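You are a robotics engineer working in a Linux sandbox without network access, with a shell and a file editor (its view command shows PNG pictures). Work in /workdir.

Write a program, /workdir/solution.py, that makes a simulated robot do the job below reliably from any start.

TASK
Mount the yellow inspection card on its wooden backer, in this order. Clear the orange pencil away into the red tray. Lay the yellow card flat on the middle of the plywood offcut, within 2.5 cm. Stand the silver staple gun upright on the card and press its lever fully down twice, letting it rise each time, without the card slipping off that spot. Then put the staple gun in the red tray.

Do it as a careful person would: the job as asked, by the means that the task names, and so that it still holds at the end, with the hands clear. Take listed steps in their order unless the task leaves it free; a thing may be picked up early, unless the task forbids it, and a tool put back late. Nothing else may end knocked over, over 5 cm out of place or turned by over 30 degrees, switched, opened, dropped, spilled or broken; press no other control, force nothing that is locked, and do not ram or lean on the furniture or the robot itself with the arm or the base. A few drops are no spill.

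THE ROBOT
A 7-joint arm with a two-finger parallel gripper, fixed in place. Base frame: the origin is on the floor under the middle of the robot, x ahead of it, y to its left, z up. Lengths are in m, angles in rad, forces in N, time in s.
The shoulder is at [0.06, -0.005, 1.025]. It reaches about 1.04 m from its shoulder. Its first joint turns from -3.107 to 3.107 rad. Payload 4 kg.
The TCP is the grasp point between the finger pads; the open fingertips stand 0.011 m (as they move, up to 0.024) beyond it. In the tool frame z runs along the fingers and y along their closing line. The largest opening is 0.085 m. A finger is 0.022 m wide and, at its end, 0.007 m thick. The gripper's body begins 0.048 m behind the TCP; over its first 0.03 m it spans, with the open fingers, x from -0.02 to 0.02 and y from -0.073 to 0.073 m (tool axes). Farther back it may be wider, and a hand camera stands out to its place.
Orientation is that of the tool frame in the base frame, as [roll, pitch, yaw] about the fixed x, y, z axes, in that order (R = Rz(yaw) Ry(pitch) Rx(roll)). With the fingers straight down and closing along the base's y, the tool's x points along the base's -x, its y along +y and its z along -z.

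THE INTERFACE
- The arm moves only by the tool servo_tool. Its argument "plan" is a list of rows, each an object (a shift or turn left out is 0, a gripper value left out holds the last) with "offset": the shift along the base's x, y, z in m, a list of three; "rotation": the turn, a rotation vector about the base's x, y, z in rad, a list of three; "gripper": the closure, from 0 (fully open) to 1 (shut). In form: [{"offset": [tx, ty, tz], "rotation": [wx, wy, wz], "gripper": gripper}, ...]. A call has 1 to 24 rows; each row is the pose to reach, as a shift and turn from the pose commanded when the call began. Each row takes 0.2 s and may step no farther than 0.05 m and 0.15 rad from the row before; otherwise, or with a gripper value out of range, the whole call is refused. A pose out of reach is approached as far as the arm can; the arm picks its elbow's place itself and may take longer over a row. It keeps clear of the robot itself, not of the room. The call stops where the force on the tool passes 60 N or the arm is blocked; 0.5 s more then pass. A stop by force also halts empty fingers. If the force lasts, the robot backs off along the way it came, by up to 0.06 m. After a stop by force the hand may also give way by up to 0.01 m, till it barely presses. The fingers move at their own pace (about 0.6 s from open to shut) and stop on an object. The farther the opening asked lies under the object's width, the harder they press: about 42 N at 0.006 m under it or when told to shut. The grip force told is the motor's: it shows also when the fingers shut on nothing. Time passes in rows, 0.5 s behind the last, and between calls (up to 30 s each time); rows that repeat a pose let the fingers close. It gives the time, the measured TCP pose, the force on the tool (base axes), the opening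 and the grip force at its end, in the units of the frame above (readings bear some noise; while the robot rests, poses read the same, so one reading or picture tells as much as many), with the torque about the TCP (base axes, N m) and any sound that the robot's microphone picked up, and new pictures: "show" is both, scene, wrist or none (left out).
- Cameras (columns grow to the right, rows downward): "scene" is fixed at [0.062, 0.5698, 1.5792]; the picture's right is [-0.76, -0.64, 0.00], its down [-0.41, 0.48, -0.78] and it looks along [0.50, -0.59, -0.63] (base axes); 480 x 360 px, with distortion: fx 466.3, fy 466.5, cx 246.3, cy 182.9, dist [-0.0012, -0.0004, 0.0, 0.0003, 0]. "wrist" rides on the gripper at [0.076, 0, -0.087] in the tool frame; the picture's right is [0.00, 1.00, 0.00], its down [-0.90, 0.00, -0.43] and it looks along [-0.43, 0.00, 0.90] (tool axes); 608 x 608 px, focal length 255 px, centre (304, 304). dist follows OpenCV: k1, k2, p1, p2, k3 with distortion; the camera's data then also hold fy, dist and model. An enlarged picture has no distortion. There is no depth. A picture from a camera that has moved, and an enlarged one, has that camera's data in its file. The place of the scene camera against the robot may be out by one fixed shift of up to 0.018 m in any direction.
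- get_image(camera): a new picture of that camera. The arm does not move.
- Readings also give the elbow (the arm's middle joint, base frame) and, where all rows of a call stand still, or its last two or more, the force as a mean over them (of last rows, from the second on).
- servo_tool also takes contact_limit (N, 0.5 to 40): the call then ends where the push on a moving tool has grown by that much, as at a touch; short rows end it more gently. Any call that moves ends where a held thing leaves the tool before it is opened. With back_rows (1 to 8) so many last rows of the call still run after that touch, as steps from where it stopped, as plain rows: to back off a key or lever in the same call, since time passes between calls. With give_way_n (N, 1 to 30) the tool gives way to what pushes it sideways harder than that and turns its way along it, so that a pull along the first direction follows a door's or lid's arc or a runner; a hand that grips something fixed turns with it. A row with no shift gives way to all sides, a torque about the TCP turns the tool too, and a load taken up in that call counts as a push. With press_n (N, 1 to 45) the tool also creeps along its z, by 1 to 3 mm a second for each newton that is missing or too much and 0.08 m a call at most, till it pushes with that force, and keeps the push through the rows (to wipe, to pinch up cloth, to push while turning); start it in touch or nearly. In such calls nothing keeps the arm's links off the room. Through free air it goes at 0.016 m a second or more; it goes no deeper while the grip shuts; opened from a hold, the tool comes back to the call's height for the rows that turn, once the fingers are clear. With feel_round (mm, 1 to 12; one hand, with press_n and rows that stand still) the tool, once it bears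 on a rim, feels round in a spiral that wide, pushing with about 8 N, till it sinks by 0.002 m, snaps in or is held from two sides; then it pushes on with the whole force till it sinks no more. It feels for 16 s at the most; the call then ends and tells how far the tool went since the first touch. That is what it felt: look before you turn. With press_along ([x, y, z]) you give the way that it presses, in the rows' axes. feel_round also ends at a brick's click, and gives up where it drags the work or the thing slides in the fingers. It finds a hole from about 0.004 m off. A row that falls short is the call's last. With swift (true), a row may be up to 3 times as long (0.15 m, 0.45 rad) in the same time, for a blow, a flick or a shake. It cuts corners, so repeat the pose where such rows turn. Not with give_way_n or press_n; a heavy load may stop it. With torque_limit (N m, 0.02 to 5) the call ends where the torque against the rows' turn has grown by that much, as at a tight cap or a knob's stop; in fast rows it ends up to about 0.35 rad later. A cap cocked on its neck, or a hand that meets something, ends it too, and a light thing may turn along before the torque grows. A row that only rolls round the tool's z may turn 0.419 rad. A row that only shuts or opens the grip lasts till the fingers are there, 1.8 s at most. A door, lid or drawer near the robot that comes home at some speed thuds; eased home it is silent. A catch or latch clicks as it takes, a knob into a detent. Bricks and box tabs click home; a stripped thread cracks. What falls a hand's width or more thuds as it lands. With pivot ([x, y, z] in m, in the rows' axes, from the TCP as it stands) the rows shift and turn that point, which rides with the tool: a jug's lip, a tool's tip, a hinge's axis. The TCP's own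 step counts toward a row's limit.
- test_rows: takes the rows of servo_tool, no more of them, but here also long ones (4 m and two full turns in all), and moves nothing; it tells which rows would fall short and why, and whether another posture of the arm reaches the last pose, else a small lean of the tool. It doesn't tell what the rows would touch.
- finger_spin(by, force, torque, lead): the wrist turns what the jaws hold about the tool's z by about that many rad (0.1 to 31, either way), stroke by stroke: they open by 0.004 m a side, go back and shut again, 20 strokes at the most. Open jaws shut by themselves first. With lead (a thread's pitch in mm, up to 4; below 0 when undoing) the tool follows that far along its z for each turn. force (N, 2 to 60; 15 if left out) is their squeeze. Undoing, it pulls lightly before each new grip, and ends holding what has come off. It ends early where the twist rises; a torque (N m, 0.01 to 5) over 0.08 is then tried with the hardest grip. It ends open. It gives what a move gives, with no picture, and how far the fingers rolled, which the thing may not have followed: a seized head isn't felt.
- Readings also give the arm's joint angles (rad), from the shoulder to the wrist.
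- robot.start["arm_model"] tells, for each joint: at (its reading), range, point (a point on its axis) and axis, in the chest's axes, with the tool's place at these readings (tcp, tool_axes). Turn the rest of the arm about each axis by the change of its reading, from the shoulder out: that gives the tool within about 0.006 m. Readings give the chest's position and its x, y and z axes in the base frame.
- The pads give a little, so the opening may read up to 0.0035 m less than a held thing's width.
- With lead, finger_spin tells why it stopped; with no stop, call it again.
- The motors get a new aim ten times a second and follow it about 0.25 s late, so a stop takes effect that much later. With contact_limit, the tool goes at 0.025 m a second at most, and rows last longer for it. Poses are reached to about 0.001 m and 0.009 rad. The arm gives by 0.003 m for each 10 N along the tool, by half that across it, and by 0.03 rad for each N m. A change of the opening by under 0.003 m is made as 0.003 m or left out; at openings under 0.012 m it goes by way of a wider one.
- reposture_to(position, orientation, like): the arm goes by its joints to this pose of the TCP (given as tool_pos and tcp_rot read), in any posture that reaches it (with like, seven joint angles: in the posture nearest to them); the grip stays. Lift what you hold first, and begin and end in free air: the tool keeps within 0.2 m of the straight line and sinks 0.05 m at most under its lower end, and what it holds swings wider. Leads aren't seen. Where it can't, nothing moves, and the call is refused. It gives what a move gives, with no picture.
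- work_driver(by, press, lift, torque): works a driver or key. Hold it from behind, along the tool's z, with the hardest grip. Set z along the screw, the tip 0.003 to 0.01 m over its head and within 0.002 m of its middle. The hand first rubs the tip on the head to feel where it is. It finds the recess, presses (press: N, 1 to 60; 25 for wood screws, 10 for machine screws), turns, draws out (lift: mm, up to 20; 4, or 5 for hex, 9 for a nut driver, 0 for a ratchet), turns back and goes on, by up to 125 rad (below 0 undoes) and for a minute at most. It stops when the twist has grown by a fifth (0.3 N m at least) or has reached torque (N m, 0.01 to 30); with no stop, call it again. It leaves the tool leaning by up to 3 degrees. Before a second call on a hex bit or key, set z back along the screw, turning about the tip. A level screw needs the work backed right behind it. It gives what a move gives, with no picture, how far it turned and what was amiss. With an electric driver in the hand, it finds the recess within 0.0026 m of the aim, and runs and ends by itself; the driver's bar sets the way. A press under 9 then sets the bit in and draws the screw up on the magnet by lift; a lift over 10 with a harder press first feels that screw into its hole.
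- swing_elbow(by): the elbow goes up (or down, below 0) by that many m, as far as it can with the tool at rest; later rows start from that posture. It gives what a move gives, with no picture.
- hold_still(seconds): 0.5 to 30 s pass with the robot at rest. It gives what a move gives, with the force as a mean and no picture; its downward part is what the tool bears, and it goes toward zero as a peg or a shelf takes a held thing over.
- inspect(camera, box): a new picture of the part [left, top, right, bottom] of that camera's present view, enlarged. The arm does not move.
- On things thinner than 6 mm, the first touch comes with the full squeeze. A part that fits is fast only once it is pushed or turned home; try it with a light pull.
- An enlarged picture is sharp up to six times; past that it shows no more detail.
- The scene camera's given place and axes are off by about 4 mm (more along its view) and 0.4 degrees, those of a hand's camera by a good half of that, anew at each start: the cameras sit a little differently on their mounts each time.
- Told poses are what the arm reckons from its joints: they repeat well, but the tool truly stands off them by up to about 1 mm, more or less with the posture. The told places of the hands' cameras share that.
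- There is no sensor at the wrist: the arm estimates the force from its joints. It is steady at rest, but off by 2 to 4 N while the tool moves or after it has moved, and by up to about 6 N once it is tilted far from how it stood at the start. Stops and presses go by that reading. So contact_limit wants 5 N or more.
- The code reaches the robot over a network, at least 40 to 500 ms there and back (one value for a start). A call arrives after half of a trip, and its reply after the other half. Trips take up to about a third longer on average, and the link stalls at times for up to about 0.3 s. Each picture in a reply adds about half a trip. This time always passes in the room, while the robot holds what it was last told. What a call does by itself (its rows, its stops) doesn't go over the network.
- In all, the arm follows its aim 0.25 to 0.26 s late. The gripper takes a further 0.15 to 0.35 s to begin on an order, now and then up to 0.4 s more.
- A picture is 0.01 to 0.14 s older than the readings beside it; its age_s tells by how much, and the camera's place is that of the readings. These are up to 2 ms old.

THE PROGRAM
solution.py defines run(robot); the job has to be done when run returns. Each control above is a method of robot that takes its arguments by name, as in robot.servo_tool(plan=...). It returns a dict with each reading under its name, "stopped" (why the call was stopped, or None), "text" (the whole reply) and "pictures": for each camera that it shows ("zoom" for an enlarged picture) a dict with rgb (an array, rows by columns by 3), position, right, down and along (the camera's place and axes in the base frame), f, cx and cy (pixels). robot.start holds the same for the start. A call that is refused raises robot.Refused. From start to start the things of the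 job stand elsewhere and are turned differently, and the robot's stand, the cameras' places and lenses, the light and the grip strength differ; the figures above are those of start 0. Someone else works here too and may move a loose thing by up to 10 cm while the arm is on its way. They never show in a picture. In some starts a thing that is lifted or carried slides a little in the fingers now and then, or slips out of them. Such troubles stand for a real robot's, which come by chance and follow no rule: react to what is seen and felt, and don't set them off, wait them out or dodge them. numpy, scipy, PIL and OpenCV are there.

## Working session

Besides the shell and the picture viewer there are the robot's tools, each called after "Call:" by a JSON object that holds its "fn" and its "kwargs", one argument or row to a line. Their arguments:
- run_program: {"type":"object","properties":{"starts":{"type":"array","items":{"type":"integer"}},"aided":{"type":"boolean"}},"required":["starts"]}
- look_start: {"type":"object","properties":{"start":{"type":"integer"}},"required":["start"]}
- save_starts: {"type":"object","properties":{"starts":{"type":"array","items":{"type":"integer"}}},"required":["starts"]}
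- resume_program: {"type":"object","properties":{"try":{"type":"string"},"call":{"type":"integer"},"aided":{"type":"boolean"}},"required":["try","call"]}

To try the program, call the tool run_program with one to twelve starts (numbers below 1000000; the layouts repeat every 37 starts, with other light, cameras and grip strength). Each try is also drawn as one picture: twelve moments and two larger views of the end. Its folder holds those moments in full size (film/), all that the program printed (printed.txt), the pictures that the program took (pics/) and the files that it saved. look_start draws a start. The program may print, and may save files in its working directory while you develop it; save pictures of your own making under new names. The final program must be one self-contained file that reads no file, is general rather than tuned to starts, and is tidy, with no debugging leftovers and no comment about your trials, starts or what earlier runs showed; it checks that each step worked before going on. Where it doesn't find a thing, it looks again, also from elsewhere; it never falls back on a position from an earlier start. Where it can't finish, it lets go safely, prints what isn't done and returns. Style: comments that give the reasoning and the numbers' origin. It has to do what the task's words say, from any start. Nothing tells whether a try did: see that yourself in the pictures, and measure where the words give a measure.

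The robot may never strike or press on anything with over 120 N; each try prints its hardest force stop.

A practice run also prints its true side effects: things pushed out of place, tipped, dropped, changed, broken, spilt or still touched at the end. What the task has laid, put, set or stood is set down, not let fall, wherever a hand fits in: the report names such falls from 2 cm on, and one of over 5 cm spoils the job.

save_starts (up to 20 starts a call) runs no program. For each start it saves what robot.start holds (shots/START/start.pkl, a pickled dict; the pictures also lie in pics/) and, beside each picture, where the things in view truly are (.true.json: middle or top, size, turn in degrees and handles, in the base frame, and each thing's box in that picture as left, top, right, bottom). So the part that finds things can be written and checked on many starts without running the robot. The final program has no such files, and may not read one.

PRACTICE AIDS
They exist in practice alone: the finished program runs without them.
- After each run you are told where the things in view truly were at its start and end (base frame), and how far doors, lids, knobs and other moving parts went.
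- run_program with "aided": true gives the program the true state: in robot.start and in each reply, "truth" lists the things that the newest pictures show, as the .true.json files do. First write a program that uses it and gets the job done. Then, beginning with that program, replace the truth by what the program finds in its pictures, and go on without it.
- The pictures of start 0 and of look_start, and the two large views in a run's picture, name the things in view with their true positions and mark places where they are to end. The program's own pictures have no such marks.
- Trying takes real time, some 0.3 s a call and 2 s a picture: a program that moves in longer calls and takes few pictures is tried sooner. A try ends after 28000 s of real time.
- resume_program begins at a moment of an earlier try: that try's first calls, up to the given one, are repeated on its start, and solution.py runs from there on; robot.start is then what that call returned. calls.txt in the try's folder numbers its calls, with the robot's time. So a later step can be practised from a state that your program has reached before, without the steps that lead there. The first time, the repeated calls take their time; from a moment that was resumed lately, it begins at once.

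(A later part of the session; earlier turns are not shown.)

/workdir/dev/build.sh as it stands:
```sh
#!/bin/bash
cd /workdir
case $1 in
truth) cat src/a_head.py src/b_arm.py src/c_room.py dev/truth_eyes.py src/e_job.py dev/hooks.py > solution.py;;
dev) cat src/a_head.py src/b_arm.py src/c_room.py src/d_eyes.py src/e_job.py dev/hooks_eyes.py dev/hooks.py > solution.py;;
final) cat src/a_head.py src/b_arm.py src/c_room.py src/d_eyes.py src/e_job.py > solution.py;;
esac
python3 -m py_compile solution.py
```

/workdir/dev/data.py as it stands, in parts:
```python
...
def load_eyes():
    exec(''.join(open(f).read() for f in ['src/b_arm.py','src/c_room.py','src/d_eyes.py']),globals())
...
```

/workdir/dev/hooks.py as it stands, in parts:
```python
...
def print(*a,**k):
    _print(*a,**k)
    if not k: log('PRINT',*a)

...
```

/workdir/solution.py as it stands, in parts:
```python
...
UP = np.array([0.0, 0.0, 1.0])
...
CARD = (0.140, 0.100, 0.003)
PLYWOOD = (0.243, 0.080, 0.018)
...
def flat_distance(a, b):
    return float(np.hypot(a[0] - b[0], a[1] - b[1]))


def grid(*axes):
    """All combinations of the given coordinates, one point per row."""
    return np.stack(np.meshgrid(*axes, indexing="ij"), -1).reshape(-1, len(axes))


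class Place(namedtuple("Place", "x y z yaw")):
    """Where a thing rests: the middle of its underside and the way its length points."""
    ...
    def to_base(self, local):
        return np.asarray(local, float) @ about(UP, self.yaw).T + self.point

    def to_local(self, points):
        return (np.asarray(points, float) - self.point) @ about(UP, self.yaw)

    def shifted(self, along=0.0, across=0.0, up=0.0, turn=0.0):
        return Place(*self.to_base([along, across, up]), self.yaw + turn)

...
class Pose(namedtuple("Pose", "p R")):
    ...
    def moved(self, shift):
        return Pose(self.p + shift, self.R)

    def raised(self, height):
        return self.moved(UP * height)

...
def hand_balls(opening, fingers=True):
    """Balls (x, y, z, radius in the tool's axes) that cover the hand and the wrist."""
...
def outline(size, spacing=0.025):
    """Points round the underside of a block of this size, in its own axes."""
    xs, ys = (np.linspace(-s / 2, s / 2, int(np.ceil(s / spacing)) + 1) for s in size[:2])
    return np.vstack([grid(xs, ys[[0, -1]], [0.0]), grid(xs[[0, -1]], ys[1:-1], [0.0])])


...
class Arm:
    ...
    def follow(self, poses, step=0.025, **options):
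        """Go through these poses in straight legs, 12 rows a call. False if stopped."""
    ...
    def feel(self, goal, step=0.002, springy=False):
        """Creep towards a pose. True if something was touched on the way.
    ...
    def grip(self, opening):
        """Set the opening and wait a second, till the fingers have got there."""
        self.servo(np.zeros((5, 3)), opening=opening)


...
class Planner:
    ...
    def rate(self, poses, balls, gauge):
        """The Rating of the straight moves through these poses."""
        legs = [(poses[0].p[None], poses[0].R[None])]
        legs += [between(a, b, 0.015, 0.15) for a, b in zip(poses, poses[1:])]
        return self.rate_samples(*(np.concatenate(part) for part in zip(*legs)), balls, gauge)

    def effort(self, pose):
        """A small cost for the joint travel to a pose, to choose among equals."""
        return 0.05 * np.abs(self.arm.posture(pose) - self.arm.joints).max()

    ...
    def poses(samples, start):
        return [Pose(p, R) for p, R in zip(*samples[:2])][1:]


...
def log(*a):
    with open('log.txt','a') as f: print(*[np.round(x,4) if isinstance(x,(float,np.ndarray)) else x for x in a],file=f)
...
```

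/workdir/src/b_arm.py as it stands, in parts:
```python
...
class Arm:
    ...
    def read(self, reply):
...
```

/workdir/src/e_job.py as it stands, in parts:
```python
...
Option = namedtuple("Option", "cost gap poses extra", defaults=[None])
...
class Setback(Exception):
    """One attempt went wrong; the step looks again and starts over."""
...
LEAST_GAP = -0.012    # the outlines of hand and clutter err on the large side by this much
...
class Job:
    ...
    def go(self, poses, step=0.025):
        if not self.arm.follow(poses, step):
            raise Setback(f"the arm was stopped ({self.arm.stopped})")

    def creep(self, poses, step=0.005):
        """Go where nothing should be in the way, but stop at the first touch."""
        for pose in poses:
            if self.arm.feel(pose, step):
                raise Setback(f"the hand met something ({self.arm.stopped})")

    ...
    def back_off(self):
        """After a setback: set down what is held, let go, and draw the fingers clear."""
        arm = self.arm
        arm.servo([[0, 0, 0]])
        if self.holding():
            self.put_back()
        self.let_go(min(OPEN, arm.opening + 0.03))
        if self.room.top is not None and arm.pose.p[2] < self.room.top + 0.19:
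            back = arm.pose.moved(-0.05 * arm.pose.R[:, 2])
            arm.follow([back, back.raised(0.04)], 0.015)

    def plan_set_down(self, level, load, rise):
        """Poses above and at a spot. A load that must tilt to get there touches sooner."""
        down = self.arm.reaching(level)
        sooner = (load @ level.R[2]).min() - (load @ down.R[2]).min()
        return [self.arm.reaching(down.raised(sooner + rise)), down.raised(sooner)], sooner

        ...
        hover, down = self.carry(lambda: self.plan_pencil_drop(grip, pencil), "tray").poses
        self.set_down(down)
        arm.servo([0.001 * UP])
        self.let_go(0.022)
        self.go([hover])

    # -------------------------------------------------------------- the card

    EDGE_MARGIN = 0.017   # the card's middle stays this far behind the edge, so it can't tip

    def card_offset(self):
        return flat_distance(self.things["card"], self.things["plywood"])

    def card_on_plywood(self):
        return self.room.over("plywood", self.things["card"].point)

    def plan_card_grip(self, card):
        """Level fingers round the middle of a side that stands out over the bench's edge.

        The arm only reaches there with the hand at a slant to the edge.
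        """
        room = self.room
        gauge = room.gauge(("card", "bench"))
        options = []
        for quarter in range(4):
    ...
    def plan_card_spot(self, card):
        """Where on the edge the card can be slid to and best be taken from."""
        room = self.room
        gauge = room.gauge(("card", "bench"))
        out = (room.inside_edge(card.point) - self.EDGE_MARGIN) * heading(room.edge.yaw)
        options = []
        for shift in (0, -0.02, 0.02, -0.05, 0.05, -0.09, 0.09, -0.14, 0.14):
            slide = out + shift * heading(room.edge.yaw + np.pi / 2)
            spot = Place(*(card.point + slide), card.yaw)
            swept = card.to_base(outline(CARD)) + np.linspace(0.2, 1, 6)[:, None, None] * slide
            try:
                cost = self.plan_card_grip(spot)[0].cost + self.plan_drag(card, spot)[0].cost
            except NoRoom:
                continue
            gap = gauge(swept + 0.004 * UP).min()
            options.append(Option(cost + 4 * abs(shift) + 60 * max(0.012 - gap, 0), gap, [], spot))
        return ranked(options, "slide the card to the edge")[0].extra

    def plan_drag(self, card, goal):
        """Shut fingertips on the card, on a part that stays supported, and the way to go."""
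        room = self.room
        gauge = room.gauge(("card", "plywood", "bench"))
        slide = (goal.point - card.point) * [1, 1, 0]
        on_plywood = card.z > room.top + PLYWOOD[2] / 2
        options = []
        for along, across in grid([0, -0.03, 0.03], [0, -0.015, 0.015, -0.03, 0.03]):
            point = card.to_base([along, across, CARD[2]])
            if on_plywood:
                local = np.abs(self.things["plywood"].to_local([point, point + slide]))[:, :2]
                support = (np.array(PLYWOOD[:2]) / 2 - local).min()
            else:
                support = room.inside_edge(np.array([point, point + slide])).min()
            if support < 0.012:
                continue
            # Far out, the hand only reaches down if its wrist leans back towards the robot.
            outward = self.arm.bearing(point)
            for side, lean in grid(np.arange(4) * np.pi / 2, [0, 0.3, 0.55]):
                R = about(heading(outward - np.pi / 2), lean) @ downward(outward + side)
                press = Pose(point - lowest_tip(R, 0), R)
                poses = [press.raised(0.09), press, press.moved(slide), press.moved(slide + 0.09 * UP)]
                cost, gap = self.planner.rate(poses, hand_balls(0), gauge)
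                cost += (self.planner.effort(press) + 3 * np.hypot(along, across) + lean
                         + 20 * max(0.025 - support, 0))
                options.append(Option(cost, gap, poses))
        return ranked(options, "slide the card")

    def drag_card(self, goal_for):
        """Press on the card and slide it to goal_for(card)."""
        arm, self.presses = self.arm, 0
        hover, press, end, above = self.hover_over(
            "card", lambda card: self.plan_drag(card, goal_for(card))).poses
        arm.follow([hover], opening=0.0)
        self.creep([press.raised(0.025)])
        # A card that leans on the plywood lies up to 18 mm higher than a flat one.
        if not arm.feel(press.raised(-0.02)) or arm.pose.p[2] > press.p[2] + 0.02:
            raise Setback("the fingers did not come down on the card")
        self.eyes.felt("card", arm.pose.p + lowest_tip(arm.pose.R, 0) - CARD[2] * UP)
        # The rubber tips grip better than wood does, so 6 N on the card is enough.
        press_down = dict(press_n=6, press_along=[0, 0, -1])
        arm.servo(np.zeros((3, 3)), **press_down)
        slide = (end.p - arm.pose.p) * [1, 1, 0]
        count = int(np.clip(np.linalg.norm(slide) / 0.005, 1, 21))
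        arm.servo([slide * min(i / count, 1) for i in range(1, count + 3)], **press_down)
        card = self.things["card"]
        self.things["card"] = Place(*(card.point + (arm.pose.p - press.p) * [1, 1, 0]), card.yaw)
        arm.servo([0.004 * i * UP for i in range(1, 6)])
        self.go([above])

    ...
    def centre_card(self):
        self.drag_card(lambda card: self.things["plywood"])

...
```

```bash
cd /workdir; cat dev/data.py | head -60; cat > dev/t_slide.py <<'E'
exec(open('dev/data.py').read())
import sys
load_eyes()
for r in sorted(glob.glob(sys.argv[1])):
    out=[]; last=None
    for f in sorted(glob.glob(r+'/x*.pkl')):
        d=pickle.load(open(f,'rb')); t=d['tag'][0]
        if 'card' in t or 'before' in t: continue
        rgb=cv2.GaussianBlur(d['pic']['rgb'].astype(np.float32),(0,0),1.5)[:325,200:410]; R,G,B=np.moveaxis(rgb+5,-1,0)
        if 'pencil' in t:
            col=(G/R)[:,95:113].mean(1); ref=np.median(col[280:320]); k=np.flatnonzero(abs(col[:300]-ref)>0.07); v=k.max() if len(k) else 0
        else:
            col=(B/G)[:,90:118].mean(1); ref=np.median(col[305:324]); k=np.flatnonzero(abs(col[:305]-ref)>0.15); v=k.max() if len(k) else 0
            if v<30:
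                row=(B/G)[20:40].mean(0); row=np.pad(row,1,constant_values=9); v=-int((abs((lambda a:a[...,2]/a[...,1])(cv2.GaussianBlur(d['pic']['rgb'].astype(np.float32),(0,0),1.5)[200:220]+5).mean(0)-ref)<0.08)[150:460].sum())
        if t.startswith('shut'): last=(v,d['opening'])
        elif last: out.append(f"{t[5]} {last[0]}>{v} w{last[1]*1000:.0f}>{d['opening']*1000:.0f}")
    print(r[5:],' | '.join(out))
E
python3 dev/t_slide.py 'runs/01[89]*'
```

```text
import sys,json,pickle,glob,time,numpy as np
exec(''.join(open(f).read() for f in ['src/a_head.py']))
NAMES={'pencil':'carpenter pencil','card':'inspection placard','plywood':'plywood offcut','tray':'punch list tray','gun':'staple gun'}
def true_place(t):
    c=t.get('centre',t.get('top')); z=t['foot_top_z'][0] if 'foot_top_z' in t else c[2]-0.004
    return Place(c[0],c[1],z,np.radians(t['yaw']))
def layout_truth(s):
    T={}
    for c in ['wrist','scene']:
        for t in json.load(open(f'shots/{s%37}/pics/000_{c}.true.json'))['things']: T[t['name']]=t
    return {k:true_place(T[v]) for k,v in NAMES.items()}
def bench_frame(s):
    p=layout_truth(s)['plywood']; yaw=round((p.yaw+np.radians(112))/(np.pi/2))*np.pi/2
    return Place(*(p.point-about(UP,yaw)@[0.42,-0.019,0.88]),yaw)
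def proj(pic,P):
    d=np.asarray(P)-pic['position']; z=d@pic['along']
    return np.c_[pic['cx']+pic['f']*(d@pic['right'])/z,pic['cy']+pic['f']*(d@pic['down'])/z]
def startpics():
    for s in range(37): yield s,pickle.load(open(f'shots/{s}/start.pkl','rb'))['pictures']['wrist'],layout_truth(s)
def runpics(pat='runs/0*_start*'):
    for r in sorted(glob.glob(pat)):
        for f in sorted(glob.glob(r+'/v0*.pkl')):
            d=pickle.load(open(f,'rb'))
            if 'chain' in d: yield int(r.split('start')[1]),f,d

def load_eyes():
    exec(''.join(open(f).read() for f in ['src/b_arm.py','src/c_room.py','src/d_eyes.py']),globals())
def seen_place(k,p):
    return p.shifted(-0.0122) if k=='pencil' else p
def held_points(d):
    if not d.get('held') and d['opening']>0.08: return None
    k=d.get('held') or ('pencil' if d['opening']<0.02 else 'gun')
    if k not in d['truth']: return None
    p,R=d['pose']; t=d['truth'][k]; pl=true_place(t)
    if k=='gun': return pl.to_base(grid([-0.09,0.09],[-0.015,0.015],[0,0.11]))
    return pl.to_base(outline(PENCIL))
def err(k,a,b):
    l=b.to_local(a.point); per=2*np.pi if k=='gun' else np.pi
    return np.r_[l*1000,np.degrees(wrapped(a.yaw-b.yaw,per))]
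SH=np.array([0.06,-0.005,1.025])
def surveys(pat='runs/0*_start*'):
    for r in sorted(glob.glob(pat)):
        ds=[pickle.load(open(f,'rb')) for f in sorted(glob.glob(r+'/v00[1-7].pkl'))]
        ds=[d for d in ds if 'survey' in d.get('chain',())]
        if ds: yield int(r.split('start')[1]),r,ds
def show_hull(room,s):
    corner,cell,field=room.clutter; o=bench_frame(s)
    xs,ys,zs=np.arange(0.25,1.15,0.0025),np.arange(0.45,-0.25,-0.0025),np.arange(0.89,1.25,0.01)
    P=o.to_base(grid(ys,xs,zs)[:,[1,0,2]]); d=ndimage.map_coordinates(field,((P-corner)/cell).T,order=0,cval=1).reshape(len(ys),len(xs),-1)
    h=((d<0.001)*(zs-0.88)).max(-1); im=cv2.applyColorMap((h/0.36*255).astype(np.uint8),cv2.COLORMAP_TURBO); im[h==0]=230
    px=lambda p:np.int32(np.c_[(p[:,0]-0.25)/0.0025,(0.45-p[:,1])/0.0025])
    for k,pl in room.things.items():
        sz=dict(pencil=PENCIL,card=CARD,plywood=PLYWOOD,tray=TRAY,gun=GUN)[k]
        cv2.polylines(im,[cv2.convexHull(px(o.to_local(pl.to_base(outline(sz)))))],True,(0,0,0),1)
    for x,y,a in ((0.748,0.07,80),(0.852,-0.012,110)):
        cv2.polylines(im,[px(Place(x,y,0,np.radians(a)).to_base([[-.062,-.035,0],[.09,-.035,0],[.09,0,0],[.17,0,0],[.09,0,0],[.09,.035,0],[-.062,.035,0]]))],True,(255,0,255),1)
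    cv2.putText(im,str(s),(3,15),0,0.5,(0,0,0),1); im[-1]=0; im[:,-1]=0
    return im
def montage(ims,cols,out='view/a.png'):
    ims=list(ims)
018_start200 p 180>180 w14>14 | g -183>-184 w35>35 | g 272>271 w34>34
018_start201 p 176>5 w14>14 | g 169>83 w39>39 | g 270>270 w34>34
018_start202 p 175>9 w14>14 | g -136>-135 w34>34 | g 265>265 w35>34
018_start203 p 182>181 w14>14 | g -83>-103 w35>35 | g 299>298 w34>34
018_start204 p 180>18 w14>14 | g -151>-150 w34>34 | g 276>278 w34>34
018_start205 p 177>175 w14>14 | g 298>298 w34>34 | g 267>268 w34>34
018_start206 p 182>143 w14>14 | g -194>-193 w35>35 | g -149>-154 w34>34
018_start207 p 175>166 w14>14 | g -147>-146 w34>33 | g 264>265 w34>34 | g 266>266 w34>34
018_start208 
018_start209 p 176>0 w14>14 | g 303>303 w33>33 | g 275>274 w34>34
018_start210 p 177>8 w14>14 | g -141>-139 w34>34 | g 270>270 w35>35
018_start211 p 182>181 w14>14 | g -146>-146 w34>34 | g 275>275 w34>34
019_start208 p 177>176 w14>14 | g 286>288 w34>34 | g 263>270 w34>34
019_start212 p 181>177 w14>14 | g -130>-127 w33>33 | g 258>258 w35>34
019_start213 p 182>175 w14>14 | g -137>-137 w34>34 | g 267>267 w34>34
019_start214 p 178>178 w14>14 | g 289>290 w34>34 | g -137>-138 w34>34
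019_start215 p 179>7 w14>14 | g 293>298 w34>34 | g 87>98 w39>38
019_start216 p 179>178 w14>14 | g 298>304 w34>34 | g 274>276 w35>35
019_start217 p 181>118 w14>14 | g -132>-152 w34>34 | g 270>269 w34>34
019_start218 p 181>180 w14>14 | g 248>248 w35>35 | g -173>-176 w35>35
019_start219 p 176>0 w14>14 | g 247>247 w36>36 | g 275>274 w34>34
019_start220 p 179>57 w14>14 | g -135>-131 w33>33 | g 267>267 w34>34
019_start221 p 183>189 w14>14 | g -145>-145 w34>34 | g -106>-108 w39>38
019_start222 p 180>100 w14>14 | g -139>-140 w33>33 | g 245>244 w35>35
```

```bash
cd /workdir; python3 - <<'E'
p='src/e_job.py'; s=open(p).read()
old=s[s.index("        if self.room.top is not None and arm.pose.p[2] < self.room.top + 0.19:"):s.index("    def plan_set_down")]
new='''        if self.room.edge is not None and arm.pose.p[2] < self.room.top + 0.19:
            back = arm.pose.moved(-0.05 * arm.pose.R[:, 2])
            way, gauge = [back, back.raised(0.04)], self.room.gauge(("bench", "card", "tray's inside"))
            if self.planner.rate(way, hand_balls(arm.opening, fingers=False), gauge).gap > LEAST_GAP:
                arm.follow(way, 0.015)

'''
s=s.replace(old,new)
old=s[s.index("    def card_on_plywood(self):"):s.index("    def plan_card_grip")]
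new='''    def backing(self, points):
        """How far points lie inside the plywood's outline."""
        return (np.divide(PLYWOOD[:2], 2) - abs(self.things["plywood"].to_local(points)[..., :2])).min(-1)

    def card_on_plywood(self):
        """Whether enough of the card lies or leans on the plywood to be drawn over it."""
        return self.backing(self.things["card"].to_base(self.PRESS_POINTS)).max() > self.LEAST_SUPPORT

'''
s=s.replace(old,new)
s=s.replace('''so it can't tip

''','''so it can't tip
    LEAST_SUPPORT = 0.012  # half a finger's width; the fingertips press this far from any border
    PRESS_POINTS = grid([0, -0.03, 0.03, -0.058, 0.058], [0, -0.015, 0.015, -0.038, 0.038], [CARD[2]])

''')
old=s[s.index("    def plan_drag(self"):s.index("            # Far out, the hand only reaches down")]
new='''    def plan_drag(self, card, goal):
        """Shut fingertips on the card, on a part that stays supported, and the way to go.

        If no part is supported all the way, a part of the way will do for now.
        """
        gauge = self.room.gauge(("card", "plywood", "bench"))
        support = self.backing if goal.z > self.room.top + PLYWOOD[2] / 2 else self.room.inside_edge
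        drags = []
        for point in card._replace(z=goal.z).to_base(self.PRESS_POINTS):
            for share in (1, 0.7, 0.4):
                slide = share * (goal.point - card.point) * [1, 1, 0]
                least = support(np.array([point, point + slide])).min()
                if least > self.LEAST_SUPPORT:
                    cost = 3 * flat_distance(point, card) + 20 * max(0.025 - least, 0) + 3 * (1 - share)
                    drags.append((cost, point, slide))
                    break
        options = []
        for drag_cost, point, slide in sorted(drags, key=lambda drag: drag[0])[:15]:
'''
s=s.replace(old,new)
s=s.replace('''                cost += (self.planner.effort(press) + 3 * np.hypot(along, across) + lean
                         + 20 * max(0.025 - support, 0))
                options.append(Option(cost, gap, poses))''','''                options.append(Option(cost + drag_cost + self.planner.effort(press) + lean, gap, poses))''')
s=s.replace('''self.drag_card(lambda card: self.things["plywood"])''','''self.drag_card(lambda card: self.things["plywood"].shifted(up=PLYWOOD[2]))''')
s=s.replace("spot = Place(*(card.point + slide), card.yaw)","spot = Place(*(card.point + slide)[:2], room.top, card.yaw)")
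s=s.replace('''            swept = card.to_base(outline(CARD)) + np.linspace(0.2, 1, 6)[:, None, None] * slide
''','''            swept = spot.to_base(outline(CARD)) - np.linspace(0, 0.8, 6)[:, None, None] * slide
''')
s=s.replace('''            gap = gauge(swept + 0.004 * UP).min()
            options.append(Option(cost + 4 * abs(shift) + 60 * max(0.012 - gap, 0), gap, [], spot))''','''            tight = np.maximum(0.012 - gauge(swept + 0.004 * UP), 0)
            options.append(Option(cost + 4 * abs(shift) + 60 * tight.max() + 600 * tight.mean(), 0, [], spot))''')
s=s.replace('''        self.creep([press.raised(0.025)])
        # A card that leans on the plywood lies up to 18 mm higher than a flat one.
        if not arm.feel(press.raised(-0.02)) or arm.pose.p[2] > press.p[2] + 0.02:
''','''        self.creep([press.raised(0.025)])
        # A card that leans on the plywood lies up to 18 mm higher than a flat one.
        if not arm.feel(press.raised(-0.01)) or arm.pose.p[2] > press.p[2] + 0.02:
''')
open(p,'w').write(s)
E
cat > dev/exp_drop.py <<'E'

# ---- dev experiment: let go of a thing on the way, as a slip would
import os,zlib
_run=run
def run(robot):
    global PLAN
    rng=np.random.default_rng(zlib.crc32(robot.start['pictures']['wrist']['rgb'].tobytes()))
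    PLAN=dict(name=DROP_NAMES[rng.integers(len(DROP_NAMES))],frac=rng.uniform(0.05,1.0),done=False); log('PRINT plan',PLAN,os.getcwd())
    _run(robot)
_go=Job.go
def _g(self,poses,step=0.025):
    if self.held and not PLAN['done'] and len(poses)>6 and PLAN['name']==self.held.name+('2' if self.held.name=='gun' and self.presses>=2 else ''):
        PLAN['done']=True; k=max(1,int(round(PLAN['frac']*len(poses)))); _go(self,poses[:k],step)
        pts=self.arm.pose.p+self.held.load@self.arm.pose.R.T
        log('PRINT DROP',self.held.name,'at',pts.mean(0),'lowest',float(pts[:,2].min()-0.88),'t',self.arm.clock)
        self.arm.grip(self.arm.opening+0.025); self.arm.grip(0.0); raise Setback('dropped (test)')
    _go(self,poses,step)
Job.go=_g
E
sed -i 's/^    _extra(.before_.+name); _take(self,name,points); _extra(.shut_.+name)/    _take(self,name,points)/; s/; _extra(.down_.+self.held.name)//' dev/hooks.py; tail -12 dev/hooks.py | cut -c1-150
dev/build.sh dev; cat dev/exp_drop.py >> solution.py; echo "DROP_NAMES=['card']" >> solution.py
```

```text
    pickle.dump(dict(pic=r['pictures']['wrist'],truth={},now=[],chain=[tag],tag=(tag,),opening=JOB.arm.opening,pose=tuple(JOB.arm.pose),held=h and h[0
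                     held_points=None if not h else JOB.arm.pose.p+h.load@JOB.arm.pose.R.T,all=r.get('truth'),
                     things={k:tuple(p) for k,p in room.things.items()},top=room.top,edge=room.edge and tuple(room.edge),end=room.end),open(f'x{SNAPS[
    log('extra',SNAPS[0],tag)
_take=Job.take
def _t(self,name,points):
    _take(self,name,points)
Job.take=_t
_sd=Job.set_down
def _s2(self,pose):
    _sd(self,pose); log('set down dz',float(self.arm.pose.p[2]-pose.p[2]),'w',self.arm.opening)
Job.set_down=_s2
```

Call:
{"fn": "run_program", "kwargs": {
  "starts": [230,231,232,233,234,235],
  "aided": true
}}

```text
start 230: the program ran to its end; ended at 453 s after 220 calls; force stops 0; side effects: none; picture: runs/020_start230/film.png
truly, at the start (base frame, m): carpenter pencil middle [0.42, -0.031, 0.902], turned -90.0 degrees; punch list tray top [0.466, 0.281, 0.884], turned -7.0 degrees; inspection placard middle [0.643, -0.164, 0.881], turned 0.0 degrees; plywood offcut middle [0.42, -0.019, 0.889], turned -112.0 degrees; staple gun middle [0.633, 0.037, 0.93], turned 92.0 degrees; staple gun lever middle [0.633, 0.027, 1.003], turned to -0.0 degrees (shut 0.0, open 17.0); impact driver direction switch middle [0.744, 0.049, 1.126], turned to 0.0 degrees (shut 0.0, open 50.0); impact driver middle [0.748, 0.07, 1.028], turned 80.0 degrees; impact driver chuck middle [0.759, 0.134, 1.088], turned to -0.0 degrees (shut 0.0, open 360.0)
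truly, at the end (base frame, m): carpenter pencil middle [0.483, 0.309, 0.888], turned -8.0 degrees; punch list tray top [0.466, 0.281, 0.884], turned -7.0 degrees; inspection placard middle [0.423, -0.019, 0.899], turned 45.0 degrees; plywood offcut middle [0.422, -0.019, 0.889], turned -112.0 degrees; staple gun middle [0.465, 0.262, 0.934], turned 173.0 degrees; staple gun lever middle [0.475, 0.261, 1.007], turned to -0.0 degrees (shut 0.0, open 17.0); impact driver direction switch middle [0.744, 0.049, 1.126], turned to 0.0 degrees (shut 0.0, open 50.0); impact driver middle [0.748, 0.07, 1.028], turned 80.0 degrees; punch list tray middle [0.466, 0.281, 0.91], turned -7.0 degrees; impact driver trigger middle [0.756, 0.116, 1.029], slid to -0.0 (shut 0.0, open 0.008); impact driver chuck middle [0.759, 0.134, 1.088], turned to -0.0 degrees (shut 0.0, open 360.0); battery pack middle [0.75, 0.083, 0.909], turned 80.0 degrees
truly, parts that move: staple gun lever turns from 0 (shut) to 17 (open) degrees: -0 at the start, -0 to 17 on the way, -0 at the end; impact driver direction switch turns from 0 (shut) to 50 (open) degrees: 0 at the start, 0 to 0 on the way, 0 at the end; impact driver chuck turns from 0 (shut) to 360 (open) degrees: -0 at the start, -0 to -0 on the way, -0 at the end; impact driver trigger slides from 0 (shut) to 8 (open) mm: -0 at the start, -0 to -0 on the way, -0 at the end; cordless drill chuck turns from 0 (shut) to 360 (open) degrees: 0 at the start, 0 to 0 on the way, 0 at the end; cordless drill direction switch turns from 0 (shut) to 50 (open) degrees: -0 at the start, -0 to -0 on the way, -0 at the end; battery pack release button turns from 0 (shut) to 14 (open) degrees: -0 at the start, -0 to -0 on the way, -0 at the end; cordless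 drill trigger slides from 0 (shut) to 8 (open) mm: -0 at the start, -0 to -0 on the way, -0 at the end
Setback: dropped (test). Looking again.
Done.

start 231: the program ran to its end; ended at 2395 s after 1116 calls; force stops 0; side effects: permit tipped; permit on the floor; permit was dropped, not set down; picture: runs/020_start231/film.png
truly, at the start (base frame, m): carpenter pencil middle [0.42, 0.019, 0.902], turned -90.0 degrees; punch list tray top [0.59, 0.3, 0.884], turned 0.0 degrees; inspection placard middle [0.891, -0.112, 0.881], turned 0.0 degrees; plywood offcut middle [0.42, 0.031, 0.889], turned -112.0 degrees; staple gun middle [0.599, 0.117, 0.93], turned -44.0 degrees; staple gun lever middle [0.592, 0.124, 1.003], turned to -0.0 degrees (shut 0.0, open 17.0); punch list tray middle [0.59, 0.3, 0.91], turned 0.0 degrees
truly, at the end (base frame, m): carpenter pencil middle [0.577, 0.33, 0.888], turned -180.0 degrees; punch list tray top [0.59, 0.3, 0.884], turned 0.0 degrees; plywood offcut middle [0.42, 0.031, 0.889], turned -112.0 degrees; staple gun middle [0.599, 0.117, 0.93], turned -44.0 degrees; staple gun lever middle [0.592, 0.124, 1.003], turned to -0.0 degrees (shut 0.0, open 17.0); impact driver direction switch middle [0.744, 0.099, 1.126], turned to 0.0 degrees (shut 0.0, open 50.0); impact driver chuck middle [0.759, 0.184, 1.088], turned to -0.0 degrees (shut 0.0, open 360.0); impact driver middle [0.748, 0.12, 1.028], turned 80.0 degrees; impact driver trigger middle [0.756, 0.166, 1.029], slid to -0.0 (shut 0.0, open 0.008); cordless drill chuck middle [0.822, 0.121, 1.088], turned to 0.0 degrees (shut 0.0, open 360.0); cordless drill direction switch middle [0.86, 0.017, 1.126], turned to -0.0 degrees (shut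 0.0, open 50.0); cordless drill trigger middle [0.837, 0.081, 1.029], slid to -0.0 (shut 0.0, open 0.008); cordless drill middle [0.852, 0.038, 1.028], turned 110.0 degrees; punch list tray middle [0.59, 0.3, 0.91], turned 0.0 degrees; battery pack release button middle [0.76, 0.192, 0.921], turned to -0.0 degrees (shut 0.0, open 14.0); battery pack middle [0.75, 0.133, 0.909], turned 80.0 degrees
truly, parts that move: staple gun lever turns from 0 (shut) to 17 (open) degrees: -0 at the start, -0 to -0 on the way, -0 at the end; impact driver direction switch turns from 0 (shut) to 50 (open) degrees: 0 at the start, 0 to 0 on the way, 0 at the end; impact driver chuck turns from 0 (shut) to 360 (open) degrees: -0 at the start, -0 to -0 on the way, -0 at the end; impact driver trigger slides from 0 (shut) to 8 (open) mm: -0 at the start, -0 to -0 on the way, -0 at the end; cordless drill chuck turns from 0 (shut) to 360 (open) degrees: 0 at the start, 0 to 0 on the way, 0 at the end; cordless drill direction switch turns from 0 (shut) to 50 (open) degrees: -0 at the start, -0 to -0 on the way, -0 at the end; cordless drill trigger slides from 0 (shut) to 8 (open) mm: -0 at the start, -0 to -0 on the way, -0 at the end; battery pack release button turns from 0 (shut) to 14 (open) degrees: -0 at the start, -0 to -0 on the way, -0 at the end
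Setback: dropped (test). Looking again.
Setback: the card cannot be seen. Looking again.
Setback: the card cannot be seen. Looking again.
Setback: the card cannot be seen. Looking again.
Setback: the card cannot be seen. Looking again.
Setback: the card cannot be seen. Looking again.
Setback: the card cannot be seen. Looking again.
Setback: the card cannot be seen. Looking again.
Setback: the card cannot be seen. Looking again.
Setback: the card cannot be seen. Looking again.
Setback: the card cannot be seen. Looking again.
Setback: the card cannot be seen. Looking again.
Not done: sliding the card to the edge, nor what follows it.

start 232: the program ran to its end; ended at 533 s after 235 calls; force stops 0; side effects: none; picture: runs/020_start232/film.png
truly, at the start (base frame, m): carpenter pencil middle [0.47, -0.031, 0.902], turned -90.0 degrees; punch list tray top [0.594, 0.274, 0.884], turned -2.0 degrees; inspection placard middle [0.722, -0.156, 0.881], turned 0.0 degrees; plywood offcut middle [0.47, -0.019, 0.889], turned -112.0 degrees; staple gun middle [0.63, 0.056, 0.93], turned 67.0 degrees; staple gun lever middle [0.626, 0.047, 1.003], turned to -0.0 degrees (shut 0.0, open 17.0); punch list tray middle [0.594, 0.274, 0.91], turned -2.0 degrees; pipe wrench middle [0.545, 0.619, 1.095], turned -32.0 degrees
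truly, at the end (base frame, m): carpenter pencil middle [0.615, 0.304, 0.888], turned -3.0 degrees; punch list tray top [0.594, 0.274, 0.884], turned -2.0 degrees; inspection placard middle [0.472, -0.019, 0.899], turned 39.0 degrees; plywood offcut middle [0.473, -0.019, 0.889], turned -112.0 degrees; staple gun middle [0.596, 0.255, 0.934], turned 177.0 degrees; staple gun lever middle [0.606, 0.254, 1.007], turned to -0.0 degrees (shut 0.0, open 17.0); punch list tray middle [0.594, 0.274, 0.91], turned -2.0 degrees; impact driver direction switch middle [0.794, 0.049, 1.126], turned to 0.0 degrees (shut 0.0, open 50.0); impact driver middle [0.798, 0.07, 1.028], turned 80.0 degrees; impact driver chuck middle [0.809, 0.134, 1.088], turned to -0.0 degrees (shut 0.0, open 360.0); battery pack middle [0.8, 0.083, 0.909], turned 80.0 degrees
truly, parts that move: staple gun lever turns from 0 (shut) to 17 (open) degrees: -0 at the start, -0 to 17 on the way, -0 at the end; impact driver direction switch turns from 0 (shut) to 50 (open) degrees: 0 at the start, 0 to 0 on the way, 0 at the end; impact driver chuck turns from 0 (shut) to 360 (open) degrees: -0 at the start, -0 to -0 on the way, -0 at the end; cordless drill direction switch turns from 0 (shut) to 50 (open) degrees: -0 at the start, -0 to -0 on the way, -0 at the end; cordless drill chuck turns from 0 (shut) to 360 (open) degrees: 0 at the start, 0 to 0 on the way, 0 at the end; battery pack release button turns from 0 (shut) to 14 (open) degrees: -0 at the start, -0 to -0 on the way, -0 at the end; end cabinet top drawer slides from 0 (shut) to 400 (open) mm: 0 at the start, 0 to 0 on the way, 0 at the end; cordless drill trigger slides from 0 (shut) to 8 (open) mm: -0 at the start, -0 to -0 on the way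, -0 at the end
Setback: dropped (test). Looking again.
Done.

start 233: the program ran to its end; ended at 539 s after 265 calls; force stops 0; side effects: none; picture: runs/020_start233/film.png
truly, at the start (base frame, m): carpenter pencil middle [0.42, -0.031, 0.902], turned -90.0 degrees; punch list tray top [0.517, 0.296, 0.884], turned 175.0 degrees; inspection placard middle [0.729, -0.147, 0.881], turned 0.0 degrees; plywood offcut middle [0.42, -0.019, 0.889], turned -112.0 degrees; staple gun middle [0.612, -0.079, 0.93], turned -81.0 degrees; staple gun lever middle [0.61, -0.069, 1.003], turned to -0.0 degrees (shut 0.0, open 17.0); punch list tray middle [0.517, 0.296, 0.91], turned 175.0 degrees; impact driver direction switch middle [0.744, 0.049, 1.126], turned to 0.0 degrees (shut 0.0, open 50.0); impact driver chuck middle [0.759, 0.134, 1.088], turned to -0.0 degrees (shut 0.0, open 360.0); impact driver middle [0.748, 0.07, 1.028], turned 80.0 degrees
truly, at the end (base frame, m): carpenter pencil middle [0.528, 0.266, 0.888], turned -5.0 degrees; punch list tray top [0.517, 0.296, 0.884], turned 175.0 degrees; inspection placard middle [0.423, -0.02, 0.899], turned 55.0 degrees; plywood offcut middle [0.422, -0.019, 0.889], turned -113.0 degrees; staple gun middle [0.512, 0.318, 0.934], turned 175.0 degrees; staple gun lever middle [0.522, 0.317, 1.007], turned to -0.0 degrees (shut 0.0, open 17.0); impact driver direction switch middle [0.744, 0.049, 1.126], turned to 0.0 degrees (shut 0.0, open 50.0); impact driver middle [0.748, 0.07, 1.028], turned 80.0 degrees; punch list tray middle [0.517, 0.296, 0.91], turned 175.0 degrees; impact driver chuck middle [0.759, 0.134, 1.088], turned to -0.0 degrees (shut 0.0, open 360.0)
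truly, parts that move: staple gun lever turns from 0 (shut) to 17 (open) degrees: -0 at the start, -0 to 17 on the way, -0 at the end; impact driver direction switch turns from 0 (shut) to 50 (open) degrees: 0 at the start, 0 to 0 on the way, 0 at the end; impact driver chuck turns from 0 (shut) to 360 (open) degrees: -0 at the start, -0 to -0 on the way, -0 at the end; impact driver trigger slides from 0 (shut) to 8 (open) mm: -0 at the start, -0 to -0 on the way, -0 at the end; cordless drill chuck turns from 0 (shut) to 360 (open) degrees: 0 at the start, 0 to 0 on the way, 0 at the end; cordless drill direction switch turns from 0 (shut) to 50 (open) degrees: -0 at the start, -0 to -0 on the way, -0 at the end; battery pack release button turns from 0 (shut) to 14 (open) degrees: -0 at the start, -0 to -0 on the way, -0 at the end; battery pack release button turns from 0 (shut) to 14 (open) degrees: -0 at the start, -0 to -0 on the way, -0 at the end
Setback: dropped (test). Looking again.
Done.

start 234: the program ran to its end; ended at 424 s after 197 calls; force stops 0; side effects: permit was dropped, not set down; picture: runs/020_start234/film.png
truly, at the start (base frame, m): carpenter pencil middle [0.42, 0.019, 0.902], turned -90.0 degrees; punch list tray top [0.634, 0.326, 0.884], turned 1.0 degrees; inspection placard middle [0.785, -0.104, 0.881], turned 0.0 degrees; plywood offcut middle [0.42, 0.031, 0.889], turned -112.0 degrees; staple gun middle [0.576, -0.007, 0.93], turned 108.0 degrees; staple gun lever middle [0.579, -0.017, 1.003], turned to -0.0 degrees (shut 0.0, open 17.0); impact driver direction switch middle [0.744, 0.099, 1.126], turned to 0.0 degrees (shut 0.0, open 50.0); impact driver middle [0.748, 0.12, 1.028], turned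 80.0 degrees
truly, at the end (base frame, m): carpenter pencil middle [0.646, 0.296, 0.888], turned 1.0 degrees; punch list tray top [0.634, 0.326, 0.884], turned 1.0 degrees; inspection placard middle [0.424, 0.031, 0.899], turned 21.0 degrees; plywood offcut middle [0.422, 0.032, 0.889], turned -112.0 degrees; staple gun middle [0.635, 0.338, 0.934], turned -180.0 degrees; staple gun lever middle [0.645, 0.338, 1.007], turned to -0.0 degrees (shut 0.0, open 17.0); impact driver direction switch middle [0.744, 0.099, 1.126], turned to 0.0 degrees (shut 0.0, open 50.0); impact driver middle [0.748, 0.12, 1.028], turned 80.0 degrees; impact driver chuck middle [0.759, 0.184, 1.088], turned to -0.0 degrees (shut 0.0, open 360.0); punch list tray middle [0.634, 0.326, 0.91], turned 1.0 degrees; battery pack middle [0.75, 0.133, 0.909], turned 80.0 degrees
truly, parts that move: staple gun lever turns from 0 (shut) to 17 (open) degrees: -0 at the start, -0 to 17 on the way, -0 at the end; impact driver direction switch turns from 0 (shut) to 50 (open) degrees: 0 at the start, 0 to 0 on the way, 0 at the end; impact driver chuck turns from 0 (shut) to 360 (open) degrees: -0 at the start, -0 to -0 on the way, -0 at the end; impact driver trigger slides from 0 (shut) to 8 (open) mm: -0 at the start, -0 to -0 on the way, -0 at the end; cordless drill chuck turns from 0 (shut) to 360 (open) degrees: 0 at the start, 0 to 0 on the way, 0 at the end; cordless drill direction switch turns from 0 (shut) to 50 (open) degrees: -0 at the start, -0 to -0 on the way, -0 at the end; cordless drill trigger slides from 0 (shut) to 8 (open) mm: -0 at the start, -0 to -0 on the way, -0 at the end; battery pack release button turns from 0 (shut) to 14 (open) degrees: -0 at the start, -0 to -0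 on the way, -0 at the end
Setback: dropped (test). Looking again.
Done.

start 235: the program ran to its end; ended at 485 s after 234 calls; force stops 0; side effects: none; picture: runs/020_start235/film.png
truly, at the start (base frame, m): carpenter pencil middle [0.42, -0.031, 0.902], turned -90.0 degrees; punch list tray top [0.59, 0.25, 0.884], turned 0.0 degrees; inspection placard middle [0.649, -0.136, 0.881], turned 0.0 degrees; plywood offcut middle [0.42, -0.019, 0.889], turned -112.0 degrees; staple gun middle [0.59, 0.03, 0.93], turned -90.0 degrees; staple gun lever middle [0.59, 0.04, 1.003], turned to -0.0 degrees (shut 0.0, open 17.0); impact driver direction switch middle [0.744, 0.049, 1.126], turned to 0.0 degrees (shut 0.0, open 50.0)
truly, at the end (base frame, m): carpenter pencil middle [0.578, 0.279, 0.888], turned 180.0 degrees; punch list tray top [0.59, 0.25, 0.884], turned 0.0 degrees; inspection placard middle [0.422, -0.02, 0.899], turned 45.0 degrees; plywood offcut middle [0.422, -0.019, 0.889], turned -112.0 degrees; staple gun middle [0.589, 0.229, 0.934], turned 0.0 degrees; staple gun lever middle [0.579, 0.229, 1.007], turned to -0.0 degrees (shut 0.0, open 17.0); impact driver direction switch middle [0.744, 0.049, 1.126], turned to 0.0 degrees (shut 0.0, open 50.0); punch list tray middle [0.59, 0.25, 0.91], turned 0.0 degrees; impact driver middle [0.748, 0.07, 1.028], turned 80.0 degrees; battery pack middle [0.75, 0.083, 0.909], turned 80.0 degrees
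truly, parts that move: staple gun lever turns from 0 (shut) to 17 (open) degrees: -0 at the start, -0 to 17 on the way, -0 at the end; impact driver direction switch turns from 0 (shut) to 50 (open) degrees: 0 at the start, 0 to 0 on the way, 0 at the end; impact driver chuck turns from 0 (shut) to 360 (open) degrees: -0 at the start, -0 to -0 on the way, -0 at the end; impact driver trigger slides from 0 (shut) to 8 (open) mm: -0 at the start, -0 to -0 on the way, -0 at the end; cordless drill chuck turns from 0 (shut) to 360 (open) degrees: 0 at the start, 0 to 0 on the way, 0 at the end; battery pack release button turns from 0 (shut) to 14 (open) degrees: -0 at the start, -0 to -0 on the way, -0 at the end; cordless drill direction switch turns from 0 (shut) to 50 (open) degrees: -0 at the start, -0 to -0 on the way, -0 at the end; cordless drill trigger slides from 0 (shut) to 8 (open) mm: -0 at the start, -0 to -0 on the way, -0 at the end
Setback: dropped (test). Looking again.
Done.
```

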